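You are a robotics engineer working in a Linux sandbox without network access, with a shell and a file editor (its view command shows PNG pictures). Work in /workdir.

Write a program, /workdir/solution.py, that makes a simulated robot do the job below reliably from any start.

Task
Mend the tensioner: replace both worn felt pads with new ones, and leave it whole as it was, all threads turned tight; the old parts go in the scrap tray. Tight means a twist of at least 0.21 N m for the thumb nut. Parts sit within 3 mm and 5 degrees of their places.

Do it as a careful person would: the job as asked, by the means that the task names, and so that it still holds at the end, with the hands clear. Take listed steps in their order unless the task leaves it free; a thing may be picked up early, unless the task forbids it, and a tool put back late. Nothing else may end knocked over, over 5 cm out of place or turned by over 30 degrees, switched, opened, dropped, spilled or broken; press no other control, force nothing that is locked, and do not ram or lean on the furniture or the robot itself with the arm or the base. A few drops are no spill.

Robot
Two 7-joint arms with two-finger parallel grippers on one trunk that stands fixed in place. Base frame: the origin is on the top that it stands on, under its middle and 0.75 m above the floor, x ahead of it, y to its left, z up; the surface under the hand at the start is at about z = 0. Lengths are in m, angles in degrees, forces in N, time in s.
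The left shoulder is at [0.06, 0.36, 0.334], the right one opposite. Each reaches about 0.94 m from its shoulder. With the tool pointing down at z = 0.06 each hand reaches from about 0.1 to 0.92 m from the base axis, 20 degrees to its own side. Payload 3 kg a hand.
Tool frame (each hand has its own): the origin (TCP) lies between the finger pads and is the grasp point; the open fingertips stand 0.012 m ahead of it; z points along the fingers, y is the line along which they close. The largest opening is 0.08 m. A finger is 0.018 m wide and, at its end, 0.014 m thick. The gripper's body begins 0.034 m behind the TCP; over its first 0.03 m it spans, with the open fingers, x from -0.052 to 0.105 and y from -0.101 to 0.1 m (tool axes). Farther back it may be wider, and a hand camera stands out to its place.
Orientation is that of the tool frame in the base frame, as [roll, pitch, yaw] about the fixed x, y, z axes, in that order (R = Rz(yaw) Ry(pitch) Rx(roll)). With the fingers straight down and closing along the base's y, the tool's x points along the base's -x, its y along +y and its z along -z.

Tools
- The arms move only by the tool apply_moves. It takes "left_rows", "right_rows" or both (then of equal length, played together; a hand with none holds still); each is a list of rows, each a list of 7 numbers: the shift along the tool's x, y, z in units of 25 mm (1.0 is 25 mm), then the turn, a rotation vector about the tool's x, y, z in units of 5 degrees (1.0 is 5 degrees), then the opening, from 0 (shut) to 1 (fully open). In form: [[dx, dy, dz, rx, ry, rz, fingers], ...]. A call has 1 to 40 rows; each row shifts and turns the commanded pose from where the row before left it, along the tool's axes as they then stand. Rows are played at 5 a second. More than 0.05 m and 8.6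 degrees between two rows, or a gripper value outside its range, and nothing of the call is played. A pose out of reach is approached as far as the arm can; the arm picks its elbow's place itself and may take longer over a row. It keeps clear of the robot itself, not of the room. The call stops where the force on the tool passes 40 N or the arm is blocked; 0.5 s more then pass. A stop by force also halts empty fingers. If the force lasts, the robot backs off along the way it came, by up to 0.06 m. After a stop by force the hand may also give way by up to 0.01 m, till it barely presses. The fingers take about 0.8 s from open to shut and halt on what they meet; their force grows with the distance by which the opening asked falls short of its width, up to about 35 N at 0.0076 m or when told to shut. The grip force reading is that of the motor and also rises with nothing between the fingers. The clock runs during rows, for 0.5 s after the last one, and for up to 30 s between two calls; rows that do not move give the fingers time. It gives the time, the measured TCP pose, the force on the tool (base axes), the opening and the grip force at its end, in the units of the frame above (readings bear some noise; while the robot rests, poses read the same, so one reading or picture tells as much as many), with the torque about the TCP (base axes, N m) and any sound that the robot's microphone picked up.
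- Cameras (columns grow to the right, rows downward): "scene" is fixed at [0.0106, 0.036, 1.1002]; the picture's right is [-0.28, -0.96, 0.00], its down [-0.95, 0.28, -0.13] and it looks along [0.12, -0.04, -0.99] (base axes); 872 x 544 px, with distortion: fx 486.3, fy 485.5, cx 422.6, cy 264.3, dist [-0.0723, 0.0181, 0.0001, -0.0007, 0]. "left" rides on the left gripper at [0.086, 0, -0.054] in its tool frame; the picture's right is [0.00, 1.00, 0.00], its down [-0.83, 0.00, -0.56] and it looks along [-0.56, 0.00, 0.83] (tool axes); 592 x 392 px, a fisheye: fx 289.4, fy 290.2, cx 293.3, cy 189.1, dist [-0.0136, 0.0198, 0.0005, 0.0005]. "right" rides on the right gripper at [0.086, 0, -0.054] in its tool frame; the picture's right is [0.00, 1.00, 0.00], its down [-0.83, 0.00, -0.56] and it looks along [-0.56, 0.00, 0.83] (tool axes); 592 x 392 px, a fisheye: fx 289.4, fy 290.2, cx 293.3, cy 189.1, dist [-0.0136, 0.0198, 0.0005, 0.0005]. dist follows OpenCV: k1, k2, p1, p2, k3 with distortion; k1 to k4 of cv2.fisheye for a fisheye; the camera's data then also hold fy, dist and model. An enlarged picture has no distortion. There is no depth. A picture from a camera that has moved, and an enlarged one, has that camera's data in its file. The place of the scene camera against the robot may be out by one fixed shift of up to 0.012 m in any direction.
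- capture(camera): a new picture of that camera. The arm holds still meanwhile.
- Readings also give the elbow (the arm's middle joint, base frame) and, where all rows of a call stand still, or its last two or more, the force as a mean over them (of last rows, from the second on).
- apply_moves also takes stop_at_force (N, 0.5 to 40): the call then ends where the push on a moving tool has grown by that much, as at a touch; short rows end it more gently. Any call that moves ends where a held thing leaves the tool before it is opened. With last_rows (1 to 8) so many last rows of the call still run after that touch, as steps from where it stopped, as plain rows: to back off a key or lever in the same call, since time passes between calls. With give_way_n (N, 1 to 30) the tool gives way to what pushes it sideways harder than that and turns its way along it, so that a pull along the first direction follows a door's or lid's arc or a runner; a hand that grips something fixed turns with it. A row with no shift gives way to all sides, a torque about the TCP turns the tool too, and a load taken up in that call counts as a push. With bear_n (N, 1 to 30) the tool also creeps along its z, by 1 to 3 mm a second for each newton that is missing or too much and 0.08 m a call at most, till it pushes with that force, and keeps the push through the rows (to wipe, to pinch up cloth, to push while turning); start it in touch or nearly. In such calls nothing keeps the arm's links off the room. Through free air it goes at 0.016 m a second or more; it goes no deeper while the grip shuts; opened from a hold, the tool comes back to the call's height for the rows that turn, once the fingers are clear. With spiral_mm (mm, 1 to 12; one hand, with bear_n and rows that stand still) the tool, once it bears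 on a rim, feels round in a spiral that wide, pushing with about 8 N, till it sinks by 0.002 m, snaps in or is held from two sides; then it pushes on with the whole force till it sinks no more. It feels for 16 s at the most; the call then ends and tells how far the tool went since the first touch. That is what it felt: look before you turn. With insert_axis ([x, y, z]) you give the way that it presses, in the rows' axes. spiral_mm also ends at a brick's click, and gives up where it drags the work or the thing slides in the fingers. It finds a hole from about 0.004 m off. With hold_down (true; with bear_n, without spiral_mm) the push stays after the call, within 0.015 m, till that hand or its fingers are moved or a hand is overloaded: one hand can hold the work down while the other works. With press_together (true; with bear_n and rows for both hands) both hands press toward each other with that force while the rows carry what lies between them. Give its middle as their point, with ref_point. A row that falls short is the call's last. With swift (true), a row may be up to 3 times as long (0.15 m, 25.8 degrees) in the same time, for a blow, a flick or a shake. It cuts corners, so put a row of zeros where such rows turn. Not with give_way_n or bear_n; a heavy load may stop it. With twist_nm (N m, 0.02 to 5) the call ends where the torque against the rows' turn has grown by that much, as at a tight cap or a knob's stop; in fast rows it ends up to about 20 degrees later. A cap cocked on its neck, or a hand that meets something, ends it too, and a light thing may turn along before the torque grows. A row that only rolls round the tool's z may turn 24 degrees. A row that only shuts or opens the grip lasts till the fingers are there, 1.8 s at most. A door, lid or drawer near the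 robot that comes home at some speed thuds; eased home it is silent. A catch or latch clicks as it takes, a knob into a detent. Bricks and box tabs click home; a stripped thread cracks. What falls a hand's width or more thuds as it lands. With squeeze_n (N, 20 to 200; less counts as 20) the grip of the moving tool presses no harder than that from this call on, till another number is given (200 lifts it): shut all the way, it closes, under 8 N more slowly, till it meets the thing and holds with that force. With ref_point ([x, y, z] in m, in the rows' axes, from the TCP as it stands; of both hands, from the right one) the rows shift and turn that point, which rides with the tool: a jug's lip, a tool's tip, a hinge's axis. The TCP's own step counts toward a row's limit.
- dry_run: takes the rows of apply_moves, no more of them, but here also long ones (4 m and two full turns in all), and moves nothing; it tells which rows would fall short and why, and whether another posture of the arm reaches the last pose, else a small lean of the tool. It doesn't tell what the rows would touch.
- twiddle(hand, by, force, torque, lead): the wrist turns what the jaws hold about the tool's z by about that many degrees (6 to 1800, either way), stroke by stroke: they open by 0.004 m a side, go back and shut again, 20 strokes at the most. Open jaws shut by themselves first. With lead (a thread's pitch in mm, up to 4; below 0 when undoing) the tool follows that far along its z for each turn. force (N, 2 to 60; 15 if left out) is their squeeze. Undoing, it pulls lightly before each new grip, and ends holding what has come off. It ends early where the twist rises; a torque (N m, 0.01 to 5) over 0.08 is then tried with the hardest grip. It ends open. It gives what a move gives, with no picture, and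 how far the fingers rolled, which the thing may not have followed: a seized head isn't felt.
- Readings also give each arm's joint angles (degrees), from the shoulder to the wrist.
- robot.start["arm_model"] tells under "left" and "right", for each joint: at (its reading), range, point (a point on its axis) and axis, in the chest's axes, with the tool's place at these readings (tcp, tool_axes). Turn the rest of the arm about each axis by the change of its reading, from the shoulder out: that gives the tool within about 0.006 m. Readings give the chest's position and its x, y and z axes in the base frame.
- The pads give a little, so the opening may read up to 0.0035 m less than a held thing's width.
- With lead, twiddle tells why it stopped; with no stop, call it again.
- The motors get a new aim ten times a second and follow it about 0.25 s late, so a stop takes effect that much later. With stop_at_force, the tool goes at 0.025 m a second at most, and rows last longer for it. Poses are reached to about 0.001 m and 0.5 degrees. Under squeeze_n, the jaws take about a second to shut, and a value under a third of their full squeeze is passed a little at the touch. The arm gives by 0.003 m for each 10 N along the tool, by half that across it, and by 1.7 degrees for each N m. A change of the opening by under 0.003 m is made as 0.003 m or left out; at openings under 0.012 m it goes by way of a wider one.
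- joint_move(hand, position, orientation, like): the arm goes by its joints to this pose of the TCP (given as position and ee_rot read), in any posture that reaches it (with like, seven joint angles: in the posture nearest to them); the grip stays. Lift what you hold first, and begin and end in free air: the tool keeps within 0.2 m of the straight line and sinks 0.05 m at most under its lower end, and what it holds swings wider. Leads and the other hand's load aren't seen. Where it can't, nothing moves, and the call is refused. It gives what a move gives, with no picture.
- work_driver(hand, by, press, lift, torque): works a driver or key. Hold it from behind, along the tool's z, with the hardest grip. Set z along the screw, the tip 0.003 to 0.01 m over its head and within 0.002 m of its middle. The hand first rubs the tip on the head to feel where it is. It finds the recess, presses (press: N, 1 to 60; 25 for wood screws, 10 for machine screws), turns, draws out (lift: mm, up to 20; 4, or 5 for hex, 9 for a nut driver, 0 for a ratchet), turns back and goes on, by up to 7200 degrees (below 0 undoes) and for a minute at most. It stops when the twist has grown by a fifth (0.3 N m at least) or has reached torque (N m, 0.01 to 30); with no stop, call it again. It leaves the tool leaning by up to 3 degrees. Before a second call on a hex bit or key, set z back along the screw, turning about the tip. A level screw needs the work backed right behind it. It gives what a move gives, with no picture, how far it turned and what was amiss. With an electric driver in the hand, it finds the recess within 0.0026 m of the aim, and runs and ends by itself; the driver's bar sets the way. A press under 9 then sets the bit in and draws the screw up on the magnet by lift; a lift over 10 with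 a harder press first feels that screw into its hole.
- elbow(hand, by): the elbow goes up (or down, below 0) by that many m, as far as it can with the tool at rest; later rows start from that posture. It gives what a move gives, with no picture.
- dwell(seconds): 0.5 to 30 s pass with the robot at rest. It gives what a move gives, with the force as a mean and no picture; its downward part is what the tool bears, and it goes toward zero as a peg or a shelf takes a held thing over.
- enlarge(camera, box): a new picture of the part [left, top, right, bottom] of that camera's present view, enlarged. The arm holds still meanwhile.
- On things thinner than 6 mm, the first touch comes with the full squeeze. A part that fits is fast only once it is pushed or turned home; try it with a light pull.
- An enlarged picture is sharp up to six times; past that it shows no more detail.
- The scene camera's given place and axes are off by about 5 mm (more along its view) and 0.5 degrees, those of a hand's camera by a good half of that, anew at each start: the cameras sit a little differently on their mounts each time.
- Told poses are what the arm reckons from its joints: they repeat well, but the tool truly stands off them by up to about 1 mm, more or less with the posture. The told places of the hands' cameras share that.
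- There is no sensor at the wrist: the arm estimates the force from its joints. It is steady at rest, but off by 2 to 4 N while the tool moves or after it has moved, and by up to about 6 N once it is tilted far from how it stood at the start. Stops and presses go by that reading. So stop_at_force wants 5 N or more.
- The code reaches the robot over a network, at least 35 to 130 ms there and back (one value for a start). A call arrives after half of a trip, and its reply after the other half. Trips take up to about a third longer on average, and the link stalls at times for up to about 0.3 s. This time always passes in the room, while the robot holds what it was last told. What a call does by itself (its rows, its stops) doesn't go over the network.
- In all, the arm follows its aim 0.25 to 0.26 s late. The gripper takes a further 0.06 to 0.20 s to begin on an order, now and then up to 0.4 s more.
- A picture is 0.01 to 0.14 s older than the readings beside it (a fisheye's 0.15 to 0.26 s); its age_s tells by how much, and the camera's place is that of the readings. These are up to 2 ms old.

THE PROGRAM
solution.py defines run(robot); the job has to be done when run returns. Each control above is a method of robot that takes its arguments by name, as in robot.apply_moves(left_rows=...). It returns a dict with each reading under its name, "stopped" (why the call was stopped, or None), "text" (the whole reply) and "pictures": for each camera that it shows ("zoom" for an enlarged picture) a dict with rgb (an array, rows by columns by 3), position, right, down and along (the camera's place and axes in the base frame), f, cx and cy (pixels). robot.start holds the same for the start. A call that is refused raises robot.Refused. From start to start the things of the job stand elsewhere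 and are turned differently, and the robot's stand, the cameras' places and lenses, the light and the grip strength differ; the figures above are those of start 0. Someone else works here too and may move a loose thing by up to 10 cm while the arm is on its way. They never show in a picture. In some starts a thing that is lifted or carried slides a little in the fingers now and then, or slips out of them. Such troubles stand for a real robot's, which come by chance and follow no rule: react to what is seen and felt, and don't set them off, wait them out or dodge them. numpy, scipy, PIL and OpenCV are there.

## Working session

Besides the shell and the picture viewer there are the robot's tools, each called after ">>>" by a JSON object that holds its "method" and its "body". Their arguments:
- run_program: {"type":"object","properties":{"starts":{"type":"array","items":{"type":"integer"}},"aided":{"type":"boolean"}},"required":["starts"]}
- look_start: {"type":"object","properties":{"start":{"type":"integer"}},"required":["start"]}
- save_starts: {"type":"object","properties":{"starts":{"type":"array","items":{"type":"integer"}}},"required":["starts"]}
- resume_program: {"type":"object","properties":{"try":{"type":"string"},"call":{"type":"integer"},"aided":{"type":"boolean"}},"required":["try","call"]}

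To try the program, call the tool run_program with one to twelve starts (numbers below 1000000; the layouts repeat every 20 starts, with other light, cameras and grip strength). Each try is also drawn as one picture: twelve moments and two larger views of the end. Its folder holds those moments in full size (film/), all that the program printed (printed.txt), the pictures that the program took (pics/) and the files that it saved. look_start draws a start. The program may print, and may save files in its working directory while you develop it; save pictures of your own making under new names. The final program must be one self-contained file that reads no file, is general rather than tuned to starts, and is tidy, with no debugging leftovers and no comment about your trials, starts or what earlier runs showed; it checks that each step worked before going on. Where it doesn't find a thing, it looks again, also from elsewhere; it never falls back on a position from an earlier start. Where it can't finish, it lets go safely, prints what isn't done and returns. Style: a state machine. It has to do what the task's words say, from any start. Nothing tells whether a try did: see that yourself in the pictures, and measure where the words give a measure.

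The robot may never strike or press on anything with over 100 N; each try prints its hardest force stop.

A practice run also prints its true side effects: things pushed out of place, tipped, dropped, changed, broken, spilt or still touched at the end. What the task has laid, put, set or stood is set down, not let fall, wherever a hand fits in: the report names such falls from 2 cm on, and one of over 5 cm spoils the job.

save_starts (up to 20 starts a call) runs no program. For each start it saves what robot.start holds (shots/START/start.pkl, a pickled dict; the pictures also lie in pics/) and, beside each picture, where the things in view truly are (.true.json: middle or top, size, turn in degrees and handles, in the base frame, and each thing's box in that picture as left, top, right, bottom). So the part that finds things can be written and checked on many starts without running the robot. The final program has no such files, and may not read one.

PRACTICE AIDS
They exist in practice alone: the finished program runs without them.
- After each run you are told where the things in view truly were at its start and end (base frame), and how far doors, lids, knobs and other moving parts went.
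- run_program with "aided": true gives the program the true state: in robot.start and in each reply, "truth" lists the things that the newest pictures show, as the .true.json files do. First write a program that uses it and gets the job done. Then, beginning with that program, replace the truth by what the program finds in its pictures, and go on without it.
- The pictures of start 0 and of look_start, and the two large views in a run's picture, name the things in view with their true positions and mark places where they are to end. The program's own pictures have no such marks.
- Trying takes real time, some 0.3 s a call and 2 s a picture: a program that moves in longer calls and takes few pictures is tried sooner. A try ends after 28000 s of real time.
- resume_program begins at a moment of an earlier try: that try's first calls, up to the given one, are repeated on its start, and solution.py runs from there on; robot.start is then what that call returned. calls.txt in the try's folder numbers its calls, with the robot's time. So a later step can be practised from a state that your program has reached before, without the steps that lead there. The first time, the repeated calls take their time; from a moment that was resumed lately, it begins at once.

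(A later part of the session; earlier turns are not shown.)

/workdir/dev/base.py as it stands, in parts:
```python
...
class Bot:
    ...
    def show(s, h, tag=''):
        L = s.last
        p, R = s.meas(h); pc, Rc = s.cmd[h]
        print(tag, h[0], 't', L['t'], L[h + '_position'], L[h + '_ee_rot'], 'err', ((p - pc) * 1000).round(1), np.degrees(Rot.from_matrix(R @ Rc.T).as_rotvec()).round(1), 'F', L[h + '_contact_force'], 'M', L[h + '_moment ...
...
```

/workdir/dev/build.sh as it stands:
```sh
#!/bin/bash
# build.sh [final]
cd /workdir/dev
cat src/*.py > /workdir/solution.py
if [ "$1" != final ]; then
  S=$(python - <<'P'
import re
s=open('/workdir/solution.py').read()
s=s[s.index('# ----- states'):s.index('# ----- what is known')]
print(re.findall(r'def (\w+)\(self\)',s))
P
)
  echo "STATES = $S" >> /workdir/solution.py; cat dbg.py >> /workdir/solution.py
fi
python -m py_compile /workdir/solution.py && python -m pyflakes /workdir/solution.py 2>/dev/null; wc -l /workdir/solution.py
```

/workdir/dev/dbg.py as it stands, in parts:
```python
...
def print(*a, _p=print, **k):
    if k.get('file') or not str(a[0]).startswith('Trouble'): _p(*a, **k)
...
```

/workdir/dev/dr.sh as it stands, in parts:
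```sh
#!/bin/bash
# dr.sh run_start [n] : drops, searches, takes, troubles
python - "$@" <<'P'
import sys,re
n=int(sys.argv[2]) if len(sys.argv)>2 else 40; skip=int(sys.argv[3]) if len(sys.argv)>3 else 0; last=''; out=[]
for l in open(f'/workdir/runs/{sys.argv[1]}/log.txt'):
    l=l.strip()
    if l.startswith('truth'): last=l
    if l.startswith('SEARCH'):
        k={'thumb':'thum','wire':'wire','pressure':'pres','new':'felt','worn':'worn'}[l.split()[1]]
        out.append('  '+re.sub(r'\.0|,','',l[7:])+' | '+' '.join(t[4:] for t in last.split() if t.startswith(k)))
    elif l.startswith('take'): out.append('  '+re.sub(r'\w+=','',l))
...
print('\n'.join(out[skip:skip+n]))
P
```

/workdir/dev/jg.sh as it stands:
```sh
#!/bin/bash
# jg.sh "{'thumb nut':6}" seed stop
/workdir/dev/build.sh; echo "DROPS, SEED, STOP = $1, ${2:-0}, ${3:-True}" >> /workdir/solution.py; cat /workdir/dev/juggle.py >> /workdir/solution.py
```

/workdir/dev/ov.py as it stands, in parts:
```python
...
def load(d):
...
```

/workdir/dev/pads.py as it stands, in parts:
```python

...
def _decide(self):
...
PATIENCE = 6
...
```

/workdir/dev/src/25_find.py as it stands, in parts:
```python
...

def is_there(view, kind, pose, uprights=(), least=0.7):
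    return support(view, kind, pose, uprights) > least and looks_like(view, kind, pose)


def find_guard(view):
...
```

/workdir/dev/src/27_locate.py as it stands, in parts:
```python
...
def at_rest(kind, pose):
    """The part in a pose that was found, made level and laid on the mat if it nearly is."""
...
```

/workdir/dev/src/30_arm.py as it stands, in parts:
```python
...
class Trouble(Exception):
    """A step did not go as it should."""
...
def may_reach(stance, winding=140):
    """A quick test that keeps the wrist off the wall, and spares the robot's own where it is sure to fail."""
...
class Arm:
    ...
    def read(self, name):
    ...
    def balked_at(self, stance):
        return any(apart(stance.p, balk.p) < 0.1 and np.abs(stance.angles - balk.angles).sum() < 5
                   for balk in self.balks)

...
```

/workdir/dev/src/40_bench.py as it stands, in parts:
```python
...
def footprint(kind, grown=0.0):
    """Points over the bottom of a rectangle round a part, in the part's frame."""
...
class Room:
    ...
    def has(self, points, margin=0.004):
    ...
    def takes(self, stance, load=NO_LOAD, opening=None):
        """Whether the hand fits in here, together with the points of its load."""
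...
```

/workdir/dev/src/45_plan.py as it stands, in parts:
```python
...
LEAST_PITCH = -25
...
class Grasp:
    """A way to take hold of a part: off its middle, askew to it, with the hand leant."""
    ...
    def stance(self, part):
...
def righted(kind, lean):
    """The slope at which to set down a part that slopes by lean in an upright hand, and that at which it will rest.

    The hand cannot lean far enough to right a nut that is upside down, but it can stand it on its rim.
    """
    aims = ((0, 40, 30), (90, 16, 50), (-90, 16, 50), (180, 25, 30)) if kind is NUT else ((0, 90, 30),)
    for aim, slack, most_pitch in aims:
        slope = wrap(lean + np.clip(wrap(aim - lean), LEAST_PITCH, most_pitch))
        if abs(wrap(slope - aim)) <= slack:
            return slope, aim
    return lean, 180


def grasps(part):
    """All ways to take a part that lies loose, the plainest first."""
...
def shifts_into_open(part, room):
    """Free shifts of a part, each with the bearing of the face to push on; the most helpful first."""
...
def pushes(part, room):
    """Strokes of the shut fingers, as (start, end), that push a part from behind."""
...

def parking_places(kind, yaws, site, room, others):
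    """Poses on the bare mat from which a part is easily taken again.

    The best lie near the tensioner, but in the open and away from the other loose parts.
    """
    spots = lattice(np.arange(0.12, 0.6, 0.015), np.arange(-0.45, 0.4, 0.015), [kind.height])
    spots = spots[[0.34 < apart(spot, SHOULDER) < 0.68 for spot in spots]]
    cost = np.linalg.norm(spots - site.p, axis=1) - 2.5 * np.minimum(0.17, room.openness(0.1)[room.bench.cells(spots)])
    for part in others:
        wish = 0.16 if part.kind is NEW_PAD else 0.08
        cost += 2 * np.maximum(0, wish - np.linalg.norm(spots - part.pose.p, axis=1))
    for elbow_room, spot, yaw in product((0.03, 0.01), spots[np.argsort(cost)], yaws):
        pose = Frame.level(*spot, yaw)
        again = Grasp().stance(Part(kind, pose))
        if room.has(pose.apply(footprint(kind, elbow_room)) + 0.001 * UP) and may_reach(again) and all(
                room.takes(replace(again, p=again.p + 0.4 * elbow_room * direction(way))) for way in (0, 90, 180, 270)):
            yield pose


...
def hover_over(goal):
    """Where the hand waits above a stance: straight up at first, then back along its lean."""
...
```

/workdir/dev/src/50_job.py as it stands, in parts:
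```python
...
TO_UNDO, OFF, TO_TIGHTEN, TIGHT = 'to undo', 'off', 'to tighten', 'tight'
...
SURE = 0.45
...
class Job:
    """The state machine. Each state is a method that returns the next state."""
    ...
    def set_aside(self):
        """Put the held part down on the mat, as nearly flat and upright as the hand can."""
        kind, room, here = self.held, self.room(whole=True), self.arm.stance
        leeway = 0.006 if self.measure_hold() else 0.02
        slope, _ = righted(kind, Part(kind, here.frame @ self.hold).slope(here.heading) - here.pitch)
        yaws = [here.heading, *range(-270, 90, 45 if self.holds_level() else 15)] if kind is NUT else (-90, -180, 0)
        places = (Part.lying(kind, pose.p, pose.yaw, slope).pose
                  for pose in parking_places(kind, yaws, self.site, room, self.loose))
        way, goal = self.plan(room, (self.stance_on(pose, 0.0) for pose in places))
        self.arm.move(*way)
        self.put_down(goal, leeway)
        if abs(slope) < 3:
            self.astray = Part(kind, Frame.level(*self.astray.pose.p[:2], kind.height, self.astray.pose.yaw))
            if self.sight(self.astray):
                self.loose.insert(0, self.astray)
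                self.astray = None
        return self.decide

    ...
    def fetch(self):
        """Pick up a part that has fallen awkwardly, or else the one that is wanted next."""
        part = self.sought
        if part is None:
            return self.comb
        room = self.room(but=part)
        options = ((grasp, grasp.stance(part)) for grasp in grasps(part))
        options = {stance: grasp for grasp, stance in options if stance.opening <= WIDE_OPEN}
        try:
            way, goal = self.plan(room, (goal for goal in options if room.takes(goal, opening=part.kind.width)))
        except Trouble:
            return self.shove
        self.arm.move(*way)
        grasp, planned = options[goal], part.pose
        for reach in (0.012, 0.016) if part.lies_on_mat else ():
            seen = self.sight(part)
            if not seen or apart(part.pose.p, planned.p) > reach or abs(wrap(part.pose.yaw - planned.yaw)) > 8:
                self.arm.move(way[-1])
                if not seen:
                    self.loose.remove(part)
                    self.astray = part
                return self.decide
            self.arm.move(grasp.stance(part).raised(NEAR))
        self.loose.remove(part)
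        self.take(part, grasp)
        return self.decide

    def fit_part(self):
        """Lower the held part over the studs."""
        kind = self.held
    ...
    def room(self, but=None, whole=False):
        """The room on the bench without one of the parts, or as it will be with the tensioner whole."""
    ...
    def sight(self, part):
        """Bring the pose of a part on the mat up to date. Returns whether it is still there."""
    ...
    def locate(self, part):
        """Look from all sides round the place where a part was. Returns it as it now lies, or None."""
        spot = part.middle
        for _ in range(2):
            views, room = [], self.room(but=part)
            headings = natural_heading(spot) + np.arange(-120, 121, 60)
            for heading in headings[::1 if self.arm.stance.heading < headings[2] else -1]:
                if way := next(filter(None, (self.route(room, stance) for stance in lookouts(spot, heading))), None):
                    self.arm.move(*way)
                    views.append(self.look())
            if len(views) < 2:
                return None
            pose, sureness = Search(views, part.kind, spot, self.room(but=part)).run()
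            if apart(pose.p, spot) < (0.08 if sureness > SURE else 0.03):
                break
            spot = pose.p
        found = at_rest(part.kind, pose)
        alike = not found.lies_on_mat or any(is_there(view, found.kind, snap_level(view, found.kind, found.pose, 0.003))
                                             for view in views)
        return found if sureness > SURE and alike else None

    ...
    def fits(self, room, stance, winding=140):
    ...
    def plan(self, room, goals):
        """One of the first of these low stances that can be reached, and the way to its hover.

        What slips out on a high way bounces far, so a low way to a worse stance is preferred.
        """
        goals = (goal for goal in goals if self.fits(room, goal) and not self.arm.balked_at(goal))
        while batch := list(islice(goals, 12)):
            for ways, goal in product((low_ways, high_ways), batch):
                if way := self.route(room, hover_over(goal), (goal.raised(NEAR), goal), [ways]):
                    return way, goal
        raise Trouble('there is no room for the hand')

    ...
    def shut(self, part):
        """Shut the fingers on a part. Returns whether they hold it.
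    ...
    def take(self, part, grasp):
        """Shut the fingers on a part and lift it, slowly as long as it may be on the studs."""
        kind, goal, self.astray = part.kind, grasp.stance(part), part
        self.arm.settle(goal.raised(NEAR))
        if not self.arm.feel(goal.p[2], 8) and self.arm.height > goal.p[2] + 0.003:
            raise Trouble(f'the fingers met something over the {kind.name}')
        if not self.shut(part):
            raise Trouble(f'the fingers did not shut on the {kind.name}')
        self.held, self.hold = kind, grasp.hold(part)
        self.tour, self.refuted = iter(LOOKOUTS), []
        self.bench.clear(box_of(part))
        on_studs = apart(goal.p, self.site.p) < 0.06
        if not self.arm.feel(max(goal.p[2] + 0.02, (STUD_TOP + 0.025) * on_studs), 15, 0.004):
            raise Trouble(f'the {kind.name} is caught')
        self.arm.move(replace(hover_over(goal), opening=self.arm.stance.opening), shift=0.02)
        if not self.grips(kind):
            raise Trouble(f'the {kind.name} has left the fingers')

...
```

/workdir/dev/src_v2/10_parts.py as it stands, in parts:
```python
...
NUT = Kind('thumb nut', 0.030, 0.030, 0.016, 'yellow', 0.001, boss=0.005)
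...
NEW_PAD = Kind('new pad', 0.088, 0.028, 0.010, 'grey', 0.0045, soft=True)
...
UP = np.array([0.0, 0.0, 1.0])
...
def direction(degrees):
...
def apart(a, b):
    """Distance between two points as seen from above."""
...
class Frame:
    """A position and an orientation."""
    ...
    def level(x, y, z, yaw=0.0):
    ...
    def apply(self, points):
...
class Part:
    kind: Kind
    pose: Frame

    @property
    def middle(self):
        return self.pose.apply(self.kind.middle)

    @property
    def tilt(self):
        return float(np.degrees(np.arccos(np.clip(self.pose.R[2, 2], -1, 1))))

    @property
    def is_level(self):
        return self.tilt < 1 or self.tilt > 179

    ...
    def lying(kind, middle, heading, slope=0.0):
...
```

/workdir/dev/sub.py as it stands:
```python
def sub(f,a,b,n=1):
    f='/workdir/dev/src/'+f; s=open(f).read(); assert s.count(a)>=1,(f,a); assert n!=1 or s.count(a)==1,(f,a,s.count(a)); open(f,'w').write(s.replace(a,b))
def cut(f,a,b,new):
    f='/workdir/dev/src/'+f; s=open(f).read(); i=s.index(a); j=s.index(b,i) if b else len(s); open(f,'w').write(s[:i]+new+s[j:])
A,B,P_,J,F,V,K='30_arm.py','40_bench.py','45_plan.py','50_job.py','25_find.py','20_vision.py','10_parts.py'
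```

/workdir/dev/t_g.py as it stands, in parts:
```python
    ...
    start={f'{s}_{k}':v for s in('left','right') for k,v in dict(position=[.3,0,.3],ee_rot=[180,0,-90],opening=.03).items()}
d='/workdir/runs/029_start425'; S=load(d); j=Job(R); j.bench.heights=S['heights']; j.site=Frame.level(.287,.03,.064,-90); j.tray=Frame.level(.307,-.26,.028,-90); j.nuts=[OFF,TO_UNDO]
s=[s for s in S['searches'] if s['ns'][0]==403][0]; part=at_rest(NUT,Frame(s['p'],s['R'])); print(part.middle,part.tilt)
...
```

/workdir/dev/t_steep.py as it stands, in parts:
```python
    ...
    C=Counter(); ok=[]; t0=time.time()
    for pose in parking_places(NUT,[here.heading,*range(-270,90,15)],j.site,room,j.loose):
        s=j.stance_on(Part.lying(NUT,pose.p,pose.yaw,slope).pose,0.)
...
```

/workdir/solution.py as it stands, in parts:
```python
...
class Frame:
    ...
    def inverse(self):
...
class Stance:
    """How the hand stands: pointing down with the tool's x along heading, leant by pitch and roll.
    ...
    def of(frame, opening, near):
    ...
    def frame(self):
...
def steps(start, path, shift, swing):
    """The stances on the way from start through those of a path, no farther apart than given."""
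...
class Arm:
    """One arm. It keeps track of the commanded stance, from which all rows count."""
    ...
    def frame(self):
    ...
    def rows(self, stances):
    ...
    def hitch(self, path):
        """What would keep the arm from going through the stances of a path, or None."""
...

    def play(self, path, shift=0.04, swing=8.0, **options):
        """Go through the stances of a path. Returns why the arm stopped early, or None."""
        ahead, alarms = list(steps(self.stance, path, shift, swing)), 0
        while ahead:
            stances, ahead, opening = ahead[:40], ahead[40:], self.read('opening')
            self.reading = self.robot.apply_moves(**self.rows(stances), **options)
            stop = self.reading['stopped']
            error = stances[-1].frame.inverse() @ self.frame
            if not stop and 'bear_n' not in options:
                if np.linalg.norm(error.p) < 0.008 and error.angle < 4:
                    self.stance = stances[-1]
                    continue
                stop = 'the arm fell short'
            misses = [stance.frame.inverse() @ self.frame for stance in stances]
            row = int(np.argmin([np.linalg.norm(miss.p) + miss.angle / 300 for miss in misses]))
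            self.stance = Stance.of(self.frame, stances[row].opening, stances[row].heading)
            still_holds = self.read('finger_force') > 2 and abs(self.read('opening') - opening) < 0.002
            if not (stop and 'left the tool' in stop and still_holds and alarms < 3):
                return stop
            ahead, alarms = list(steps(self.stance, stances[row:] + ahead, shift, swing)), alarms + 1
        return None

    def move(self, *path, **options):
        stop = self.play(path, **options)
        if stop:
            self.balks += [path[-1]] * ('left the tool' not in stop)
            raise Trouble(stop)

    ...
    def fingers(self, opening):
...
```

```bash
cd /workdir/dev/src; python - <<'E'
exec(open('../sub.py').read())
sub(P_,"aims = ((0, 40, 30),","aims = ((0, 62, 30),")
sub(P_,'''def parking_places(kind, yaws, site, room, others):
    """Poses on the bare mat from which a part is easily taken again.
''','''def parking_places(kind, yaws, grasp, site, room, others):
    """Poses on the bare mat from which a part is easily taken again with a grasp.
''')
sub(P_,"""        again = Grasp().stance(Part(kind, pose))
        if room.has(pose.apply(footprint(kind, elbow_room)) + 0.001 * UP) and may_reach(again) and all(
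                room.takes(replace(again, p=again.p + 0.4 * elbow_room * direction(way))) for way in (0, 90, 180, 270)):
            yield pose
""","""        again = grasp.stance(Part(kind, pose))
        nearby = (replace(again, p=again.p + 0.4 * elbow_room * direction(way)) for way in (0, 90, 180, 270))
        if (may_reach(again) and may_reach(hover_over(again))
                and room.has(pose.apply(footprint(kind, elbow_room)) + 0.001 * UP) and all(map(room.takes, nearby))):
            yield pose
""")
sub(J,"""        slope, _ = righted(kind,""","""        slope, at_last = righted(kind,""")
sub(J,"""        places = (Part.lying(kind, pose.p, pose.yaw, slope).pose
                  for pose in parking_places(kind, yaws, self.site, room, self.loose))
""","""        next_grasp = Grasp(pitch=LEAST_PITCH if at_last == 180 else 0)
        places = (Part.lying(kind, pose.p, pose.yaw, slope).pose
                  for pose in parking_places(kind, yaws, next_grasp, self.site, room, self.loose))
""")
sub(J,"list(islice(goals, 12)):","list(islice(goals, 12 if self.held else 1)):")
sub(J,"""            raise Trouble(f'the fingers met something over the {kind.name}')
        if not self.shut(part):
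""","""            self.arm.balks.append(goal)
            raise Trouble(f'the fingers met something over the {kind.name}')
        if not self.shut(part):
            self.arm.balks.append(goal)
""")
sub(A,"apart(stance.p, balk.p) < 0.1 and","apart(stance.p, balk.p) < 0.05 and")
sub(J,"""        self.take(part, grasp)
        return self.decide

    def fit_part""","""        self.take(part, grasp)
        may_be_upside_down = part.kind is NUT and not part.lies_on_mat
        return self.set_aside if may_be_upside_down else self.decide

    def fit_part""")
E
cd /workdir; grep -h "see .*thumb" runs/029_start426/log.txt | cut -c1-100 | head -8; python - <<'E'
import pickle,glob,numpy as np
from collections import defaultdict
D=defaultdict(list)
for d in glob.glob('/workdir/runs/026*'):
    for s in pickle.load(open(d+'/state.pkl','rb'))['seen']:
        if s['kind']=='thumb nut': D[s['state'],s['p'][2]<.03].append(s['s'])
for k,v in D.items(): print(k,np.sort(v).round(2)[:14],len(v))
E
```

```text
  see 59 thumb nut (284.7 148.5 116.0|-0.0 0.7 19.9) sup 0.85 r1.38 b0.56 g240 groove1.02
  see 67 thumb nut (223.1 58.6 16.0|0.0 0.0 -134.8) sup 1.00 r1.66 b0.42 g88 groove0.99
  see 71 thumb nut (223.3 58.6 16.0|0.0 0.0 -134.8) sup 1.00 r1.66 b0.42 g86 groove1.02
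  see 74 thumb nut (223.1 58.7 16.0|0.0 0.0 -134.8) sup 1.00 r1.67 b0.42 g97 groove0.97
  see 122 thumb nut (198.4 231.5 114.3|-0.0 3.6 180.0) sup 0.74 r1.65 b0.45 g73 groove1.02
  see 130 thumb nut (219.9 55.3 16.0|0.0 0.0 -135.2) sup 0.79 r1.69 b0.40 g70 groove0.95
  see 134 thumb nut (219.5 55.1 16.0|0.0 0.0 -135.2) sup 0.79 r1.67 b0.43 g80 groove1.07
  see 137 thumb nut (218.1 53.8 16.0|0.0 0.0 -135.2) sup 0.48 r1.71 b0.39 g76 groove1.04
('set_aside', np.False_) [0.56 0.6  0.73 0.73 0.73 0.73 0.75 0.75 0.75 0.75 0.75 0.75 0.75 0.77] 47
('set_aside', np.True_) [0.67 0.96 0.96 0.98 1.   1.   1.   1.   1.   1.   1.   1.   1.   1.  ] 47
('fetch', np.True_) [0.03 0.96 0.96 0.96 0.98 0.98 0.98 0.98 1.   1.   1.   1.   1.   1.  ] 84
('start_nut', np.False_) [0.71 0.71 0.71 0.73 0.73 0.73 0.73 0.75 0.77 0.77 0.77 0.77 0.77 0.77] 41
```

```bash
cd /workdir/dev/src; python - <<'E'
exec(open('../sub.py').read())
sub(F,"""def is_there(view, kind, pose, uprights=(), least=0.7):
    return""","""def is_there(view, kind, pose, uprights=(), least=0.7):
    if kind is NUT:     # upside down, all of its outline but the hole still fits
        least = 0.88
    return""")
sub(K,"""    kind: Kind
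    pose: Frame

    @property
    def middle(self):
        return self.pose.apply""","""    kind: Kind
    pose: Frame
    located: bool = False       # by a search from all sides

    @property
    def middle(self):
        return self.pose.apply""")
sub(J,"            seen = self.sight(part)\n","            seen = self.sight(part) or part.located\n")
sub(J,"return found if sureness > SURE and alike else None","return replace(found, located=True) if sureness > SURE and alike else None")
E
cd /workdir; sed -i 's/parking_places(NUT,\[here.heading,\*range(-270,90,15)\],/&Grasp(),/' dev/t_steep.py; python dev/t_steep.py | cut -c1-120; dev/jg.sh "{'thumb nut':3}" 0 True
```

```text
400 [0.29 0.08] 1 -105.0 {'takes': 753, 'reach': 463, 'hover': 60, 'ok': 12} (array([0.184, 0.18 , 0.019]), array([ 0., 
401 [ 0.29 -0.02] 1 -105.0 {'takes': 14, 'ok': 12, 'hover': 3, 'reach': 6} (array([0.213, 0.115, 0.019]), array([-105., 
402 [0.29 0.08] 1 -105.0 {'takes': 441, 'reach': 214, 'hover': 27, 'ok': 12} (array([0.125, 0.138, 0.019]), array([-15.,
403 [ 0.29 -0.02] 1 -105.0 {'reach': 17, 'takes': 17, 'ok': 12, 'hover': 2} (array([0.294, 0.155, 0.019]), array([-150.,
404 [0.24 0.13] 1 -105.0 {'takes': 260, 'reach': 93, 'hover': 5, 'ok': 12} (array([ 0.397, -0.307,  0.019]), array([-45.
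405 [0.29 0.03] 1 -105.0 {'reach': 69, 'hover': 56, 'takes': 47, 'ok': 12} (array([0.309, 0.2  , 0.019]), array([-150., 
406 [0.29 0.18] 1 -105.0 {'takes': 595, 'reach': 251, 'hover': 18, 'ok': 12} (array([0.21 , 0.026, 0.019]), array([-90.,
407 [0.24 0.08] 1 -105.0 {'takes': 639, 'hover': 68, 'reach': 628, 'ok': 12} (array([ 0.425, -0.231,  0.019]), array([-1
420 [0.29 0.08] 1 -105.0 {'takes': 784, 'reach': 683, 'ok': 12, 'hover': 11} (array([0.184, 0.18 , 0.019]), array([ 0., 
421 [ 0.29 -0.02] 1 -105.0 {'takes': 17, 'ok': 12, 'hover': 3, 'reach': 6} (array([0.213, 0.115, 0.019]), array([-105., 
424 [0.24 0.13] 1 -105.0 {'takes': 278, 'reach': 101, 'hover': 3, 'ok': 12} (array([ 0.4  , -0.291,  0.019]), array([-60
427 [0.24 0.08] 1 -105.0 {'takes': 723, 'hover': 47, 'reach': 680, 'ok': 12} (array([ 0.402, -0.335,  0.019]), array([-7
1974 /workdir/solution.py
```

>>> {"method": "run_program", "body": {"starts": [420,423,425,428], "aided": true}}

```text
start 420: the program ran to its end; ended at 515 s after 357 calls; force stops 0; side effects: none; picture: runs/031_start420/film.png
truly, at the start (base frame, m): felt pad middle [0.059, 0.227, 0.005], turned -160.0 degrees; felt pad middle [0.285, 0.264, 0.005], turned -146.0 degrees; wire guard middle [0.287, 0.08, 0.06], turned -90.0 degrees; thumb nut middle [0.287, 0.112, 0.072], turned -90.0 degrees; thumb nut middle [0.287, 0.048, 0.072], turned -90.0 degrees; worn felt pad middle [0.287, 0.08, 0.033], turned -90.0 degrees; worn felt pad middle [0.287, 0.08, 0.043], turned -90.0 degrees; scrap tray top [0.307, -0.21, 0.004], turned -90.0 degrees; leaflet middle [0.542, 0.116, 0.133], turned -90.0 degrees; stock carton middle [0.647, -0.44, 0.05], turned -87.0 degrees
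truly, at the end (base frame, m): felt pad middle [0.059, 0.227, 0.005], turned -160.0 degrees; felt pad middle [0.285, 0.264, 0.005], turned -146.0 degrees; pressure plate middle [0.287, 0.08, 0.052], turned -90.0 degrees; wire guard middle [0.287, 0.08, 0.06], turned -90.0 degrees; thumb nut middle [0.287, 0.112, 0.072], turned -90.0 degrees; thumb nut middle [0.223, -0.033, 0.008], turned 58.0 degrees; worn felt pad middle [0.287, 0.08, 0.033], turned -90.0 degrees; worn felt pad middle [0.287, 0.08, 0.043], turned -90.0 degrees; scrap tray top [0.307, -0.209, 0.004], turned -90.0 degrees; scrap tray middle [0.307, -0.209, 0.014], turned -90.0 degrees; leaflet middle [0.542, 0.116, 0.133], turned -90.0 degrees

start 423: the program ran to its end; ended at 455 s after 315 calls; force stops 0; side effects: none; picture: runs/031_start423/film.png
truly, at the start (base frame, m): felt pad middle [0.119, 0.167, 0.005], turned -85.0 degrees; felt pad middle [0.403, 0.154, 0.005], turned -73.0 degrees; pressure plate middle [0.287, -0.02, 0.052], turned -90.0 degrees; wire guard middle [0.287, -0.02, 0.06], turned -90.0 degrees; thumb nut middle [0.287, 0.012, 0.072], turned -90.0 degrees; thumb nut middle [0.287, -0.052, 0.072], turned -90.0 degrees; worn felt pad middle [0.287, -0.02, 0.033], turned -90.0 degrees; worn felt pad middle [0.287, -0.02, 0.043], turned -90.0 degrees; scrap tray top [0.307, -0.31, 0.004], turned -90.0 degrees; leaflet middle [0.589, -0.108, 0.133], turned -80.0 degrees; scrap tray middle [0.307, -0.31, 0.014], turned -90.0 degrees; stock carton middle [0.647, -0.54, 0.05], turned -87.0 degrees
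truly, at the end (base frame, m): felt pad middle [0.119, 0.167, 0.005], turned -85.0 degrees; felt pad middle [0.403, 0.154, 0.005], turned -73.0 degrees; pressure plate middle [0.287, -0.02, 0.052], turned -90.0 degrees; wire guard middle [0.287, -0.02, 0.06], turned -90.0 degrees; thumb nut middle [0.287, 0.012, 0.072], turned -90.0 degrees; thumb nut middle [0.244, 0.127, 0.008], turned -15.0 degrees; worn felt pad middle [0.287, -0.02, 0.033], turned -90.0 degrees; worn felt pad middle [0.287, -0.02, 0.043], turned -90.0 degrees; leaflet middle [0.589, -0.108, 0.133], turned -80.0 degrees

start 425: the program ran to its end; ended at 517 s after 376 calls; force stops 0; side effects: none; picture: runs/031_start425/film.png
truly, at the start (base frame, m): felt pad middle [0.12, 0.102, 0.005], turned 104.0 degrees; felt pad middle [0.292, 0.202, 0.005], turned 26.0 degrees; pressure plate middle [0.287, 0.03, 0.052], turned -90.0 degrees; wire guard middle [0.287, 0.03, 0.06], turned -90.0 degrees; thumb nut middle [0.287, 0.062, 0.072], turned -90.0 degrees; thumb nut middle [0.287, -0.002, 0.072], turned -90.0 degrees; worn felt pad middle [0.287, 0.03, 0.033], turned -90.0 degrees; worn felt pad middle [0.287, 0.03, 0.043], turned -90.0 degrees; scrap tray top [0.307, -0.26, 0.004], turned -90.0 degrees; leaflet middle [0.537, -0.101, 0.133], turned -103.0 degrees; scrap tray middle [0.307, -0.26, 0.014], turned -90.0 degrees; stock carton middle [0.647, -0.49, 0.05], turned -87.0 degrees
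truly, at the end (base frame, m): felt pad middle [0.119, 0.102, 0.005], turned 103.0 degrees; felt pad middle [0.292, 0.202, 0.005], turned 26.0 degrees; pressure plate middle [0.287, 0.03, 0.052], turned -90.0 degrees; wire guard middle [0.287, 0.03, 0.06], turned -90.0 degrees; thumb nut middle [0.287, 0.062, 0.072], turned -90.0 degrees; thumb nut middle [0.035, -0.046, 0.015], turned -170.0 degrees; worn felt pad middle [0.287, 0.03, 0.033], turned -90.0 degrees; worn felt pad middle [0.287, 0.03, 0.043], turned -90.0 degrees; scrap tray top [0.307, -0.26, 0.004], turned -90.0 degrees; leaflet middle [0.537, -0.101, 0.133], turned -103.0 degrees; scrap tray middle [0.307, -0.26, 0.014], turned -90.0 degrees

start 428: the program ran to its end; ended at 601 s after 490 calls; force stops 0; side effects: none; picture: runs/031_start428/film.png
truly, at the start (base frame, m): felt pad middle [0.361, 0.269, 0.005], turned 64.0 degrees; felt pad middle [0.152, 0.062, 0.005], turned -168.0 degrees; pressure plate middle [0.287, 0.08, 0.052], turned -90.0 degrees; wire guard middle [0.287, 0.08, 0.06], turned -90.0 degrees; thumb nut middle [0.287, 0.112, 0.072], turned -90.0 degrees; thumb nut middle [0.287, 0.048, 0.072], turned -90.0 degrees; worn felt pad middle [0.287, 0.08, 0.033], turned -90.0 degrees; worn felt pad middle [0.287, 0.08, 0.043], turned -90.0 degrees; scrap tray top [0.307, -0.21, 0.004], turned -90.0 degrees; leaflet middle [0.612, 0.175, 0.133], turned -85.0 degrees; stock carton middle [0.647, -0.44, 0.05], turned -87.0 degrees
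truly, at the end (base frame, m): felt pad middle [0.361, 0.269, 0.005], turned 64.0 degrees; felt pad middle [0.152, 0.062, 0.005], turned -168.0 degrees; pressure plate middle [0.287, 0.08, 0.052], turned -90.0 degrees; wire guard middle [0.287, 0.08, 0.06], turned -90.0 degrees; thumb nut middle [0.287, 0.112, 0.072], turned -90.0 degrees; thumb nut middle [0.231, 0.061, 0.008], turned 173.0 degrees; worn felt pad middle [0.287, 0.08, 0.033], turned -90.0 degrees; worn felt pad middle [0.287, 0.08, 0.043], turned -90.0 degrees; scrap tray top [0.307, -0.21, 0.004], turned -90.0 degrees; scrap tray middle [0.307, -0.21, 0.014], turned -90.0 degrees; leaflet middle [0.612, 0.175, 0.133], turned -85.0 degrees
Not finished. On the studs: worn pad, worn pad, pressure plate, wire guard; thumb nuts: off and to undo; worn pads in the tray: 0 of 2.
```

```bash
cd /workdir; for s in 420 423 425 428; do echo == $s; dev/dr.sh 031_start$s 19 | sed -E 's/\[[0-9]+ [0-9]+ [0-9]+ [0-9]+ ([0-9]+)\]/\1/; s/thumb nut //; s/\| \[287,[0-9]+,72\][^ ]*/|/' | cut -c1-120; done
```

```text
== 420
  take tilt 0 Grasp(0, 0, 0, 0, 0, 0.016)
DROP 85 far 39 side -28
  111 sure 0.66 [238 53 13] tilt 52 bearing -180 | [238,53,13]/155.0/53
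  take tilt 52 Grasp(0, 0, -19, 0, 0.002, 0.016)
  146 sure 0.71 [239 -60 9] tilt 5 bearing 52 | [240,-59,8]/-151.0/0
  take tilt 0 Grasp(0, 0, 0, 0, 0, 0.016)
DROP 163 far 54 side 20
  189 sure 0.68 [113 92 10] tilt 178 bearing 169 | [113,92,8]/-27.0/180
  209 sure 0.64 [113 92 9] tilt 176 bearing 150 | [113,92,8]/-27.0/180
  take tilt 180 Grasp(0, 0, -25, 240, -0.002, 0.016)
  257 sure 0.61 [401 -370 16] tilt 91 bearing -77 | [402,-370,15]/-166.0/90
  take tilt 91 Grasp(0, 0, -25, 0, 0.005, 0.016)
  292 sure 0.70 [244 -54 8] tilt 3 bearing -110 | [244,-54,8]/55.0/0
  take tilt 0 Grasp(0, 0, 0, 0, 0, 0.016)
DROP 311 far 7 side -40
  337 sure 0.78 [222 -33 9] tilt 3 bearing -1 | [223,-33,8]/58.0/0
  357 sure 0.71 [222 -33 8] tilt 2 bearing -6 | [223,-33,8]/58.0/0
== 423
  take tilt 0 Grasp(0, 0, 0, 0, 0, 0.016)
DROP 84 far 59 side 39
  110 sure 0.56 [228 21 9] tilt 4 bearing -4 | [228,20,8]/164.0/0
  take tilt 0 Grasp(0, 0, -19, 270, 0, 0.016)
  take tilt 0 Grasp(0, 0, 0, 0, 0, 0.016)
DROP 151 far 60 side 30
  177 sure 0.53 [227 11 9] tilt 4 bearing 137 | [227,11,8]/-114.0/0
  take tilt 0 Grasp(0, 0, -19, 270, 0, 0.016)
  take tilt 0 Grasp(0, 0, 0, 0, 0, 0.016)
DROP 218 far 14 side -38
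  244 sure 0.50 [221 -68 9] tilt 172 bearing 59 | [221,-67,8]/-128.0/180
  take tilt 180 Grasp(0, 0, -25, 90, 0, 0.016)
  279 sure 0.54 [249 122 17] tilt 89 bearing -118 | [250,122,15]/-30.0/90
  take tilt 89 Grasp(0, 0, -19, 0, 0.005, 0.016)
  315 sure 0.53 [244 128 9] tilt 7 bearing -138 | [244,127,8]/-15.0/0
== 425
  take tilt 0 Grasp(0, 0, 0, 0, 0, 0.016)
DROP 83 far 52 side -20
  109 sure 0.63 [237 11 12] tilt 50 bearing 180 | [237,11,13]/154.0/50
  take tilt 50 Grasp(0, 0, -25, 0, 0.002, 0.016)
  take tilt 0 Grasp(0, 0, 0, 0, 0, 0.016)
DROP 147 far 18 side 38
  173 sure 0.58 [152 83 8] tilt 177 bearing 142 | [153,84,8]/-89.0/180
  196 sure 0.48 [153 83 8] tilt 176 bearing 64 | [153,84,8]/-89.0/180
  take tilt 180 Grasp(0, 0, -10, 90, -0.002, 0.016)
  231 sure 0.52 [390 225 8] tilt 176 bearing 156 | [390,226,8]/91.0/180
  take tilt 180 Grasp(0, 0, -25, 75, -0.002, 0.016)
  272 sure 0.51 [276 283 16] tilt 86 bearing 165 | [277,283,15]/75.0/90
  take tilt 86 Grasp(0, 0, 0, 0, 0.005, 0.016)
  308 sure 0.54 [174 -22 9] tilt 9 bearing -142 | [174,-21,8]/120.0/0
  take tilt 0 Grasp(0, 0, 0, 60, 0, 0.016)
DROP 326 far 26 side -31
  352 sure 0.26 [286 24 76] tilt 37 bearing -1 | [35,-46,15]/-170.0/90
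  372 sure 0.26 [284 28 75] tilt 42 bearing -180 | [35,-46,15]/-170.0/90
TROUBLE search 372 the is not near where it was
== 428
  take tilt 0 Grasp(0, 0, 0, 0, 0, 0.016)
DROP 84 far 55 side -20
  110 sure 0.69 [231 62 8] tilt 2 bearing -52 | [231,61,8]/173.0/0
TROUBLE fetch 112 the arm fell short
STATE shove call 116 t203 held None ['worn', 'worn', 'pressure', 'wire'] ['off', 'to undo'] [-1, 13]
  136 sure 0.66 [231 61 8] tilt 0 bearing 127 | [231,61,8]/173.0/0
TROUBLE shove 136 there is no room for the hand
  160 sure 0.66 [231 62 8] tilt 5 bearing -136 | [231,61,8]/173.0/0
STATE shove call 160 t244 held None ['worn', 'worn', 'pressure', 'wire'] ['off', 'to undo'] [-1, 13]
  180 sure 0.65 [231 62 9] tilt 2 bearing -151 | [231,61,8]/173.0/0
TROUBLE shove 180 there is no room for the hand
  204 sure 0.66 [231 62 9] tilt 4 bearing -104 | [231,61,8]/173.0/0
STATE shove call 204 t291 held None ['worn', 'worn', 'pressure', 'wire'] ['off', 'to undo'] [-1, 13]
  224 sure 0.66 [231 62 8] tilt 4 bearing -141 | [231,61,8]/173.0/0
TROUBLE shove 224 there is no room for the hand
  248 sure 0.67 [231 62 8] tilt 3 bearing -135 | [231,61,8]/173.0/0
STATE shove call 248 t337 held None ['worn', 'worn', 'pressure', 'wire'] ['off', 'to undo'] [-1, 13]
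  268 sure 0.67 [231 61 8] tilt 0 bearing -142 | [231,61,8]/173.0/0
TROUBLE shove 268 there is no room for the hand
```

```bash
cd /workdir; awk '/SEARCH/{f=1} f{print} /STATE shove/{exit}' runs/031_start428/log.txt | grep -v "truth\|  see" | cut -c1-210 | head -20; grep -c . runs/031_start428/calls.txt; sed -n 110,113p runs/031_start428/calls.txt | cut -c1-200; python - <<'E'
s=open('/workdir/dev/t_g.py').read(); s=s[:s.index("d='/workdir")]
s+='''
d='/workdir/runs/031_start428'; S=load(d); j=Job(R); j.bench.heights=S['heights']; j.site=Frame.level(.287,.08,.064,-90); j.tray=Frame.level(.307,-.21,.028,-90); j.nuts=[OFF,TO_UNDO]
s=S['searches'][0]; part=at_rest(NUT,Frame(s['p'],s['R'])); print(part.middle,part.tilt)
j.loose=[part,Part(NEW_PAD,Frame.level(.152,.062,.01,-168))]; room=j.room(but=part); j.arm.hitch=lambda p:None
for g in grasps(part):
    st=g.stance(part)
    if room.takes(st,opening=.03) and j.fits(room,st): print(g.pitch,g.flip,g.depth,g.play,st.heading,j.fits(room,hover_over(st)),end=' | ')
print(); print([(s.round(3),f) for s,f in shifts_into_open(part,room)])
print(len(list(pushes(part,room))),sum(all(j.fits(room,s) for s in st) for st in pushes(part,room)))
'''
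open('/workdir/dev/t_g.py','w').write(s)
E
python dev/t_g.py
```

```text
  SEARCH thumb nut [94, 98, 102, 106, 110] sure 0.69 [231.0, 62.0, 8.0] tilt 2 bearing -52
STATE fetch call 110 t185 held None ['worn', 'worn', 'pressure', 'wire'] ['off', 'to undo'] [-1, 13] loose [('thumb nut', [231.0, 62.0]), ('new pad', [151.0, 63.0]), ('new pad', [361.0, 271.0])] dry 9 cpu10
   112 t199.5 {'right_rows': 35} [207.7, 61.6, 119.5] [-180.0, 18.7, -172.9] F [0.7, -0.5, 0.4] Mz -0.09 op 0.046 0.1  
TROUBLE fetch 112 the arm fell short
STATE recover call 112 t200 held None ['worn', 'worn', 'pressure', 'wire'] ['off', 'to undo'] [-1, 13] loose [('thumb nut', [231.0, 62.0]), ('new pad', [151.0, 63.0]), ('new pad', [361.0, 271.0])] dry 10 cpu10
   113 t200.3 {'right_rows': 1} [207.8, 61.5, 119.5] [180.0, 18.7, -172.8] F [0.9, -0.5, 0.5] Mz -0.1 op 0.046 0.1  
   114 t201.4 {'right_rows': 1} [207.7, 61.5, 119.4] [180.0, 18.7, -172.8] F [0.7, -0.5, 0.4] Mz -0.1 op 0.0559 0.1  
   115 t202.2 {'right_rows': 1, 'stop_at_force': 15} [207.7, 61.5, 119.4] [180.0, 18.7, -172.8] F [0.7, -0.6, 0.5] Mz -0.1 op 0.0559 0.1  
   116 t203.0 {'right_rows': 1} [207.7, 61.6, 120.6] [180.0, 18.7, -172.8] F [0.5, -0.7, 0.5] Mz -0.09 op 0.0559 0.1  
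STATE fetch call 116 t203 held None ['worn', 'worn', 'pressure', 'wire'] ['off', 'to undo'] [-1, 13] loose [('thumb nut', [231.0, 62.0]), ('new pad', [151.0, 63.0]), ('new pad', [361.0, 271.0])] dry 10 cpu10
STATE shove call 116 t203 held None ['worn', 'worn', 'pressure', 'wire'] ['off', 'to undo'] [-1, 13] loose [('thumb nut', [231.0, 62.0]), ('new pad', [151.0, 63.0]), ('new pad', [361.0, 271.0])] dry 10 cpu10
490
110 184.9 s capture
111 191.2 s dry_run
112 199.5 s apply_moves
113 200.3 s apply_moves
[0.23091375 0.06159938 0.0105    ] 0.0
-19 270 0 0.016 -179.99999999999997 True | 
[(array([-0.03 ,  0.063,  0.   ]), np.float64(90.00000000000001)), (array([-0.03 , -0.063,  0.   ]), np.float64(-89.99999999999999)), (array([-0.015, -0.032,  0.   ]), np.float64(-89.99999999999999)), (array([ 0.  , -0.07,  0.  ]), np.float64(-89.99999999999999)), (array([-0.015,  0.032,  0.   ]), np.float64(90.00000000000001)), (array([-0.  ,  0.07,  0.  ]), np.float64(90.00000000000001)), (array([ 0.   , -0.035,  0.   ]), np.float64(-89.99999999999999)), (array([-0.   ,  0.035,  0.   ]), np.float64(90.00000000000001))]
192 7
```

```bash
cd /workdir; dev/build.sh final; cat >> solution.py <<'E'
def run(robot):
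    arm = Arm(robot, 'right'); show = lambda t: print(t, arm.read('position'), arm.read('ee_rot'), arm.read('joint angles'), arm.read('elbow'))
    show('start'); goal = Stance(np.array([.2077, .0616, .12]), -180, -19, 0, .046); arm.stance = goal
    arm.reading = robot.apply_moves(right_rows=[[0, 0, 0, 0, 0, 0, .575]] * 3); show('wait'); print(arm.reading['text'][:200].split('\n')[0])
    arm.stance = Stance.of(arm.frame, .046, -180); print(arm.hitch([goal])); print(arm.play([goal])); show('again')
    print(arm.hitch([replace(goal, heading=-200)])); print(arm.play([replace(goal, heading=-200)])); show('more')
E
```

```text
1890 /workdir/solution.py
```

>>> {"method": "resume_program", "body": {"try": "031_start428", "call": 112, "aided": true}}

```text
start 428: the program ran to its end; ended at 203 s after 5 calls; force stops 0; side effects: none; picture: runs/032_start428/film.png
truly, at the start (base frame, m): felt pad middle [0.361, 0.269, 0.005], turned 64.0 degrees; felt pad middle [0.152, 0.062, 0.005], turned -168.0 degrees; pressure plate middle [0.287, 0.08, 0.052], turned -90.0 degrees; wire guard middle [0.287, 0.08, 0.06], turned -90.0 degrees; thumb nut middle [0.287, 0.112, 0.072], turned -90.0 degrees; thumb nut middle [0.287, 0.048, 0.072], turned -90.0 degrees; worn felt pad middle [0.287, 0.08, 0.033], turned -90.0 degrees; worn felt pad middle [0.287, 0.08, 0.043], turned -90.0 degrees; scrap tray top [0.307, -0.21, 0.004], turned -90.0 degrees; leaflet middle [0.612, 0.175, 0.133], turned -85.0 degrees; stock carton middle [0.647, -0.44, 0.05], turned -87.0 degrees
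truly, at the end (base frame, m): felt pad middle [0.361, 0.269, 0.005], turned 64.0 degrees; felt pad middle [0.152, 0.062, 0.005], turned -168.0 degrees; pressure plate middle [0.287, 0.08, 0.052], turned -90.0 degrees; wire guard middle [0.287, 0.08, 0.06], turned -90.0 degrees; thumb nut middle [0.287, 0.112, 0.072], turned -90.0 degrees; thumb nut middle [0.231, 0.061, 0.008], turned 173.0 degrees; worn felt pad middle [0.287, 0.08, 0.033], turned -90.0 degrees; worn felt pad middle [0.287, 0.08, 0.043], turned -90.0 degrees; scrap tray top [0.307, -0.21, 0.004], turned -90.0 degrees; scrap tray middle [0.307, -0.21, 0.014], turned -90.0 degrees; leaflet middle [0.612, 0.175, 0.133], turned -85.0 degrees
start [0.2079, 0.0616, 0.1197] [-180.0, 18.7, -172.9] [-25.4, -28.7, 109.2, 150.8, 29.3, 17.7, 52.2] [-0.0648, -0.2139, 0.5981]
wait [0.2079, 0.0616, 0.1197] [180.0, 18.7, -172.8] [-25.4, -28.6, 109.3, 150.8, 29.3, 17.6, 52.1] [-0.0648, -0.2139, 0.5981]
t: 200.7
None
None
again [0.2078, 0.0616, 0.1203] [-179.9, 18.7, 179.9] [-25.6, -28.5, 108.5, 149.9, 23.9, 20.6, 63.3] [-0.063, -0.214, 0.5991]
None
None
more [0.2077, 0.0614, 0.1194] [-179.7, 19.0, 159.7] [-27.2, -30.3, 108.8, 145.8, 20.4, 30.2, 85.2] [-0.0669, -0.207, 0.5929]
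```

```bash
cd /workdir/dev/src; python - <<'E'
exec(open('../sub.py').read())
cut(A,"    def play(self","    def move(self",'''    def play(self, path, shift=0.04, swing=8.0, **options):
        """Go through the stances of a path. Returns why the arm stopped early, or None.

        It goes on a few times after falling short, or after a slip that leaves the part in the fingers.
        """
        ahead, retries = list(steps(self.stance, path, shift, swing)), 3
        while ahead:
            stances, ahead, opening = ahead[:40], ahead[40:], self.read('opening')
            self.reading = self.robot.apply_moves(**self.rows(stances), **options)
            stop = self.reading['stopped']
            misses = [stance.frame.inverse() @ self.frame for stance in stances]
            pressed = 'bear_n' in options
            if not (stop or pressed) and np.linalg.norm(misses[-1].p) < 0.008 and misses[-1].angle < 4:
                self.stance = stances[-1]
                continue
            row = int(np.argmin([np.linalg.norm(miss.p) + miss.angle / 300 for miss in misses]))
            self.stance = Stance.of(self.frame, stances[row].opening, stances[row].heading)
            still_holds = self.read('finger_force') > 2 and abs(self.read('opening') - opening) < 0.002
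            if pressed or not retries or stop and not ('left the tool' in stop and still_holds):
                return stop if stop or pressed else 'the arm fell short'
            ahead, retries = list(steps(self.stance, stances[row:] + ahead, shift, swing)), retries - 1
        return None

''')
E
cd /workdir; dev/build.sh; cat dev/pads.py >> solution.py
```

```text
1975 /workdir/solution.py
```

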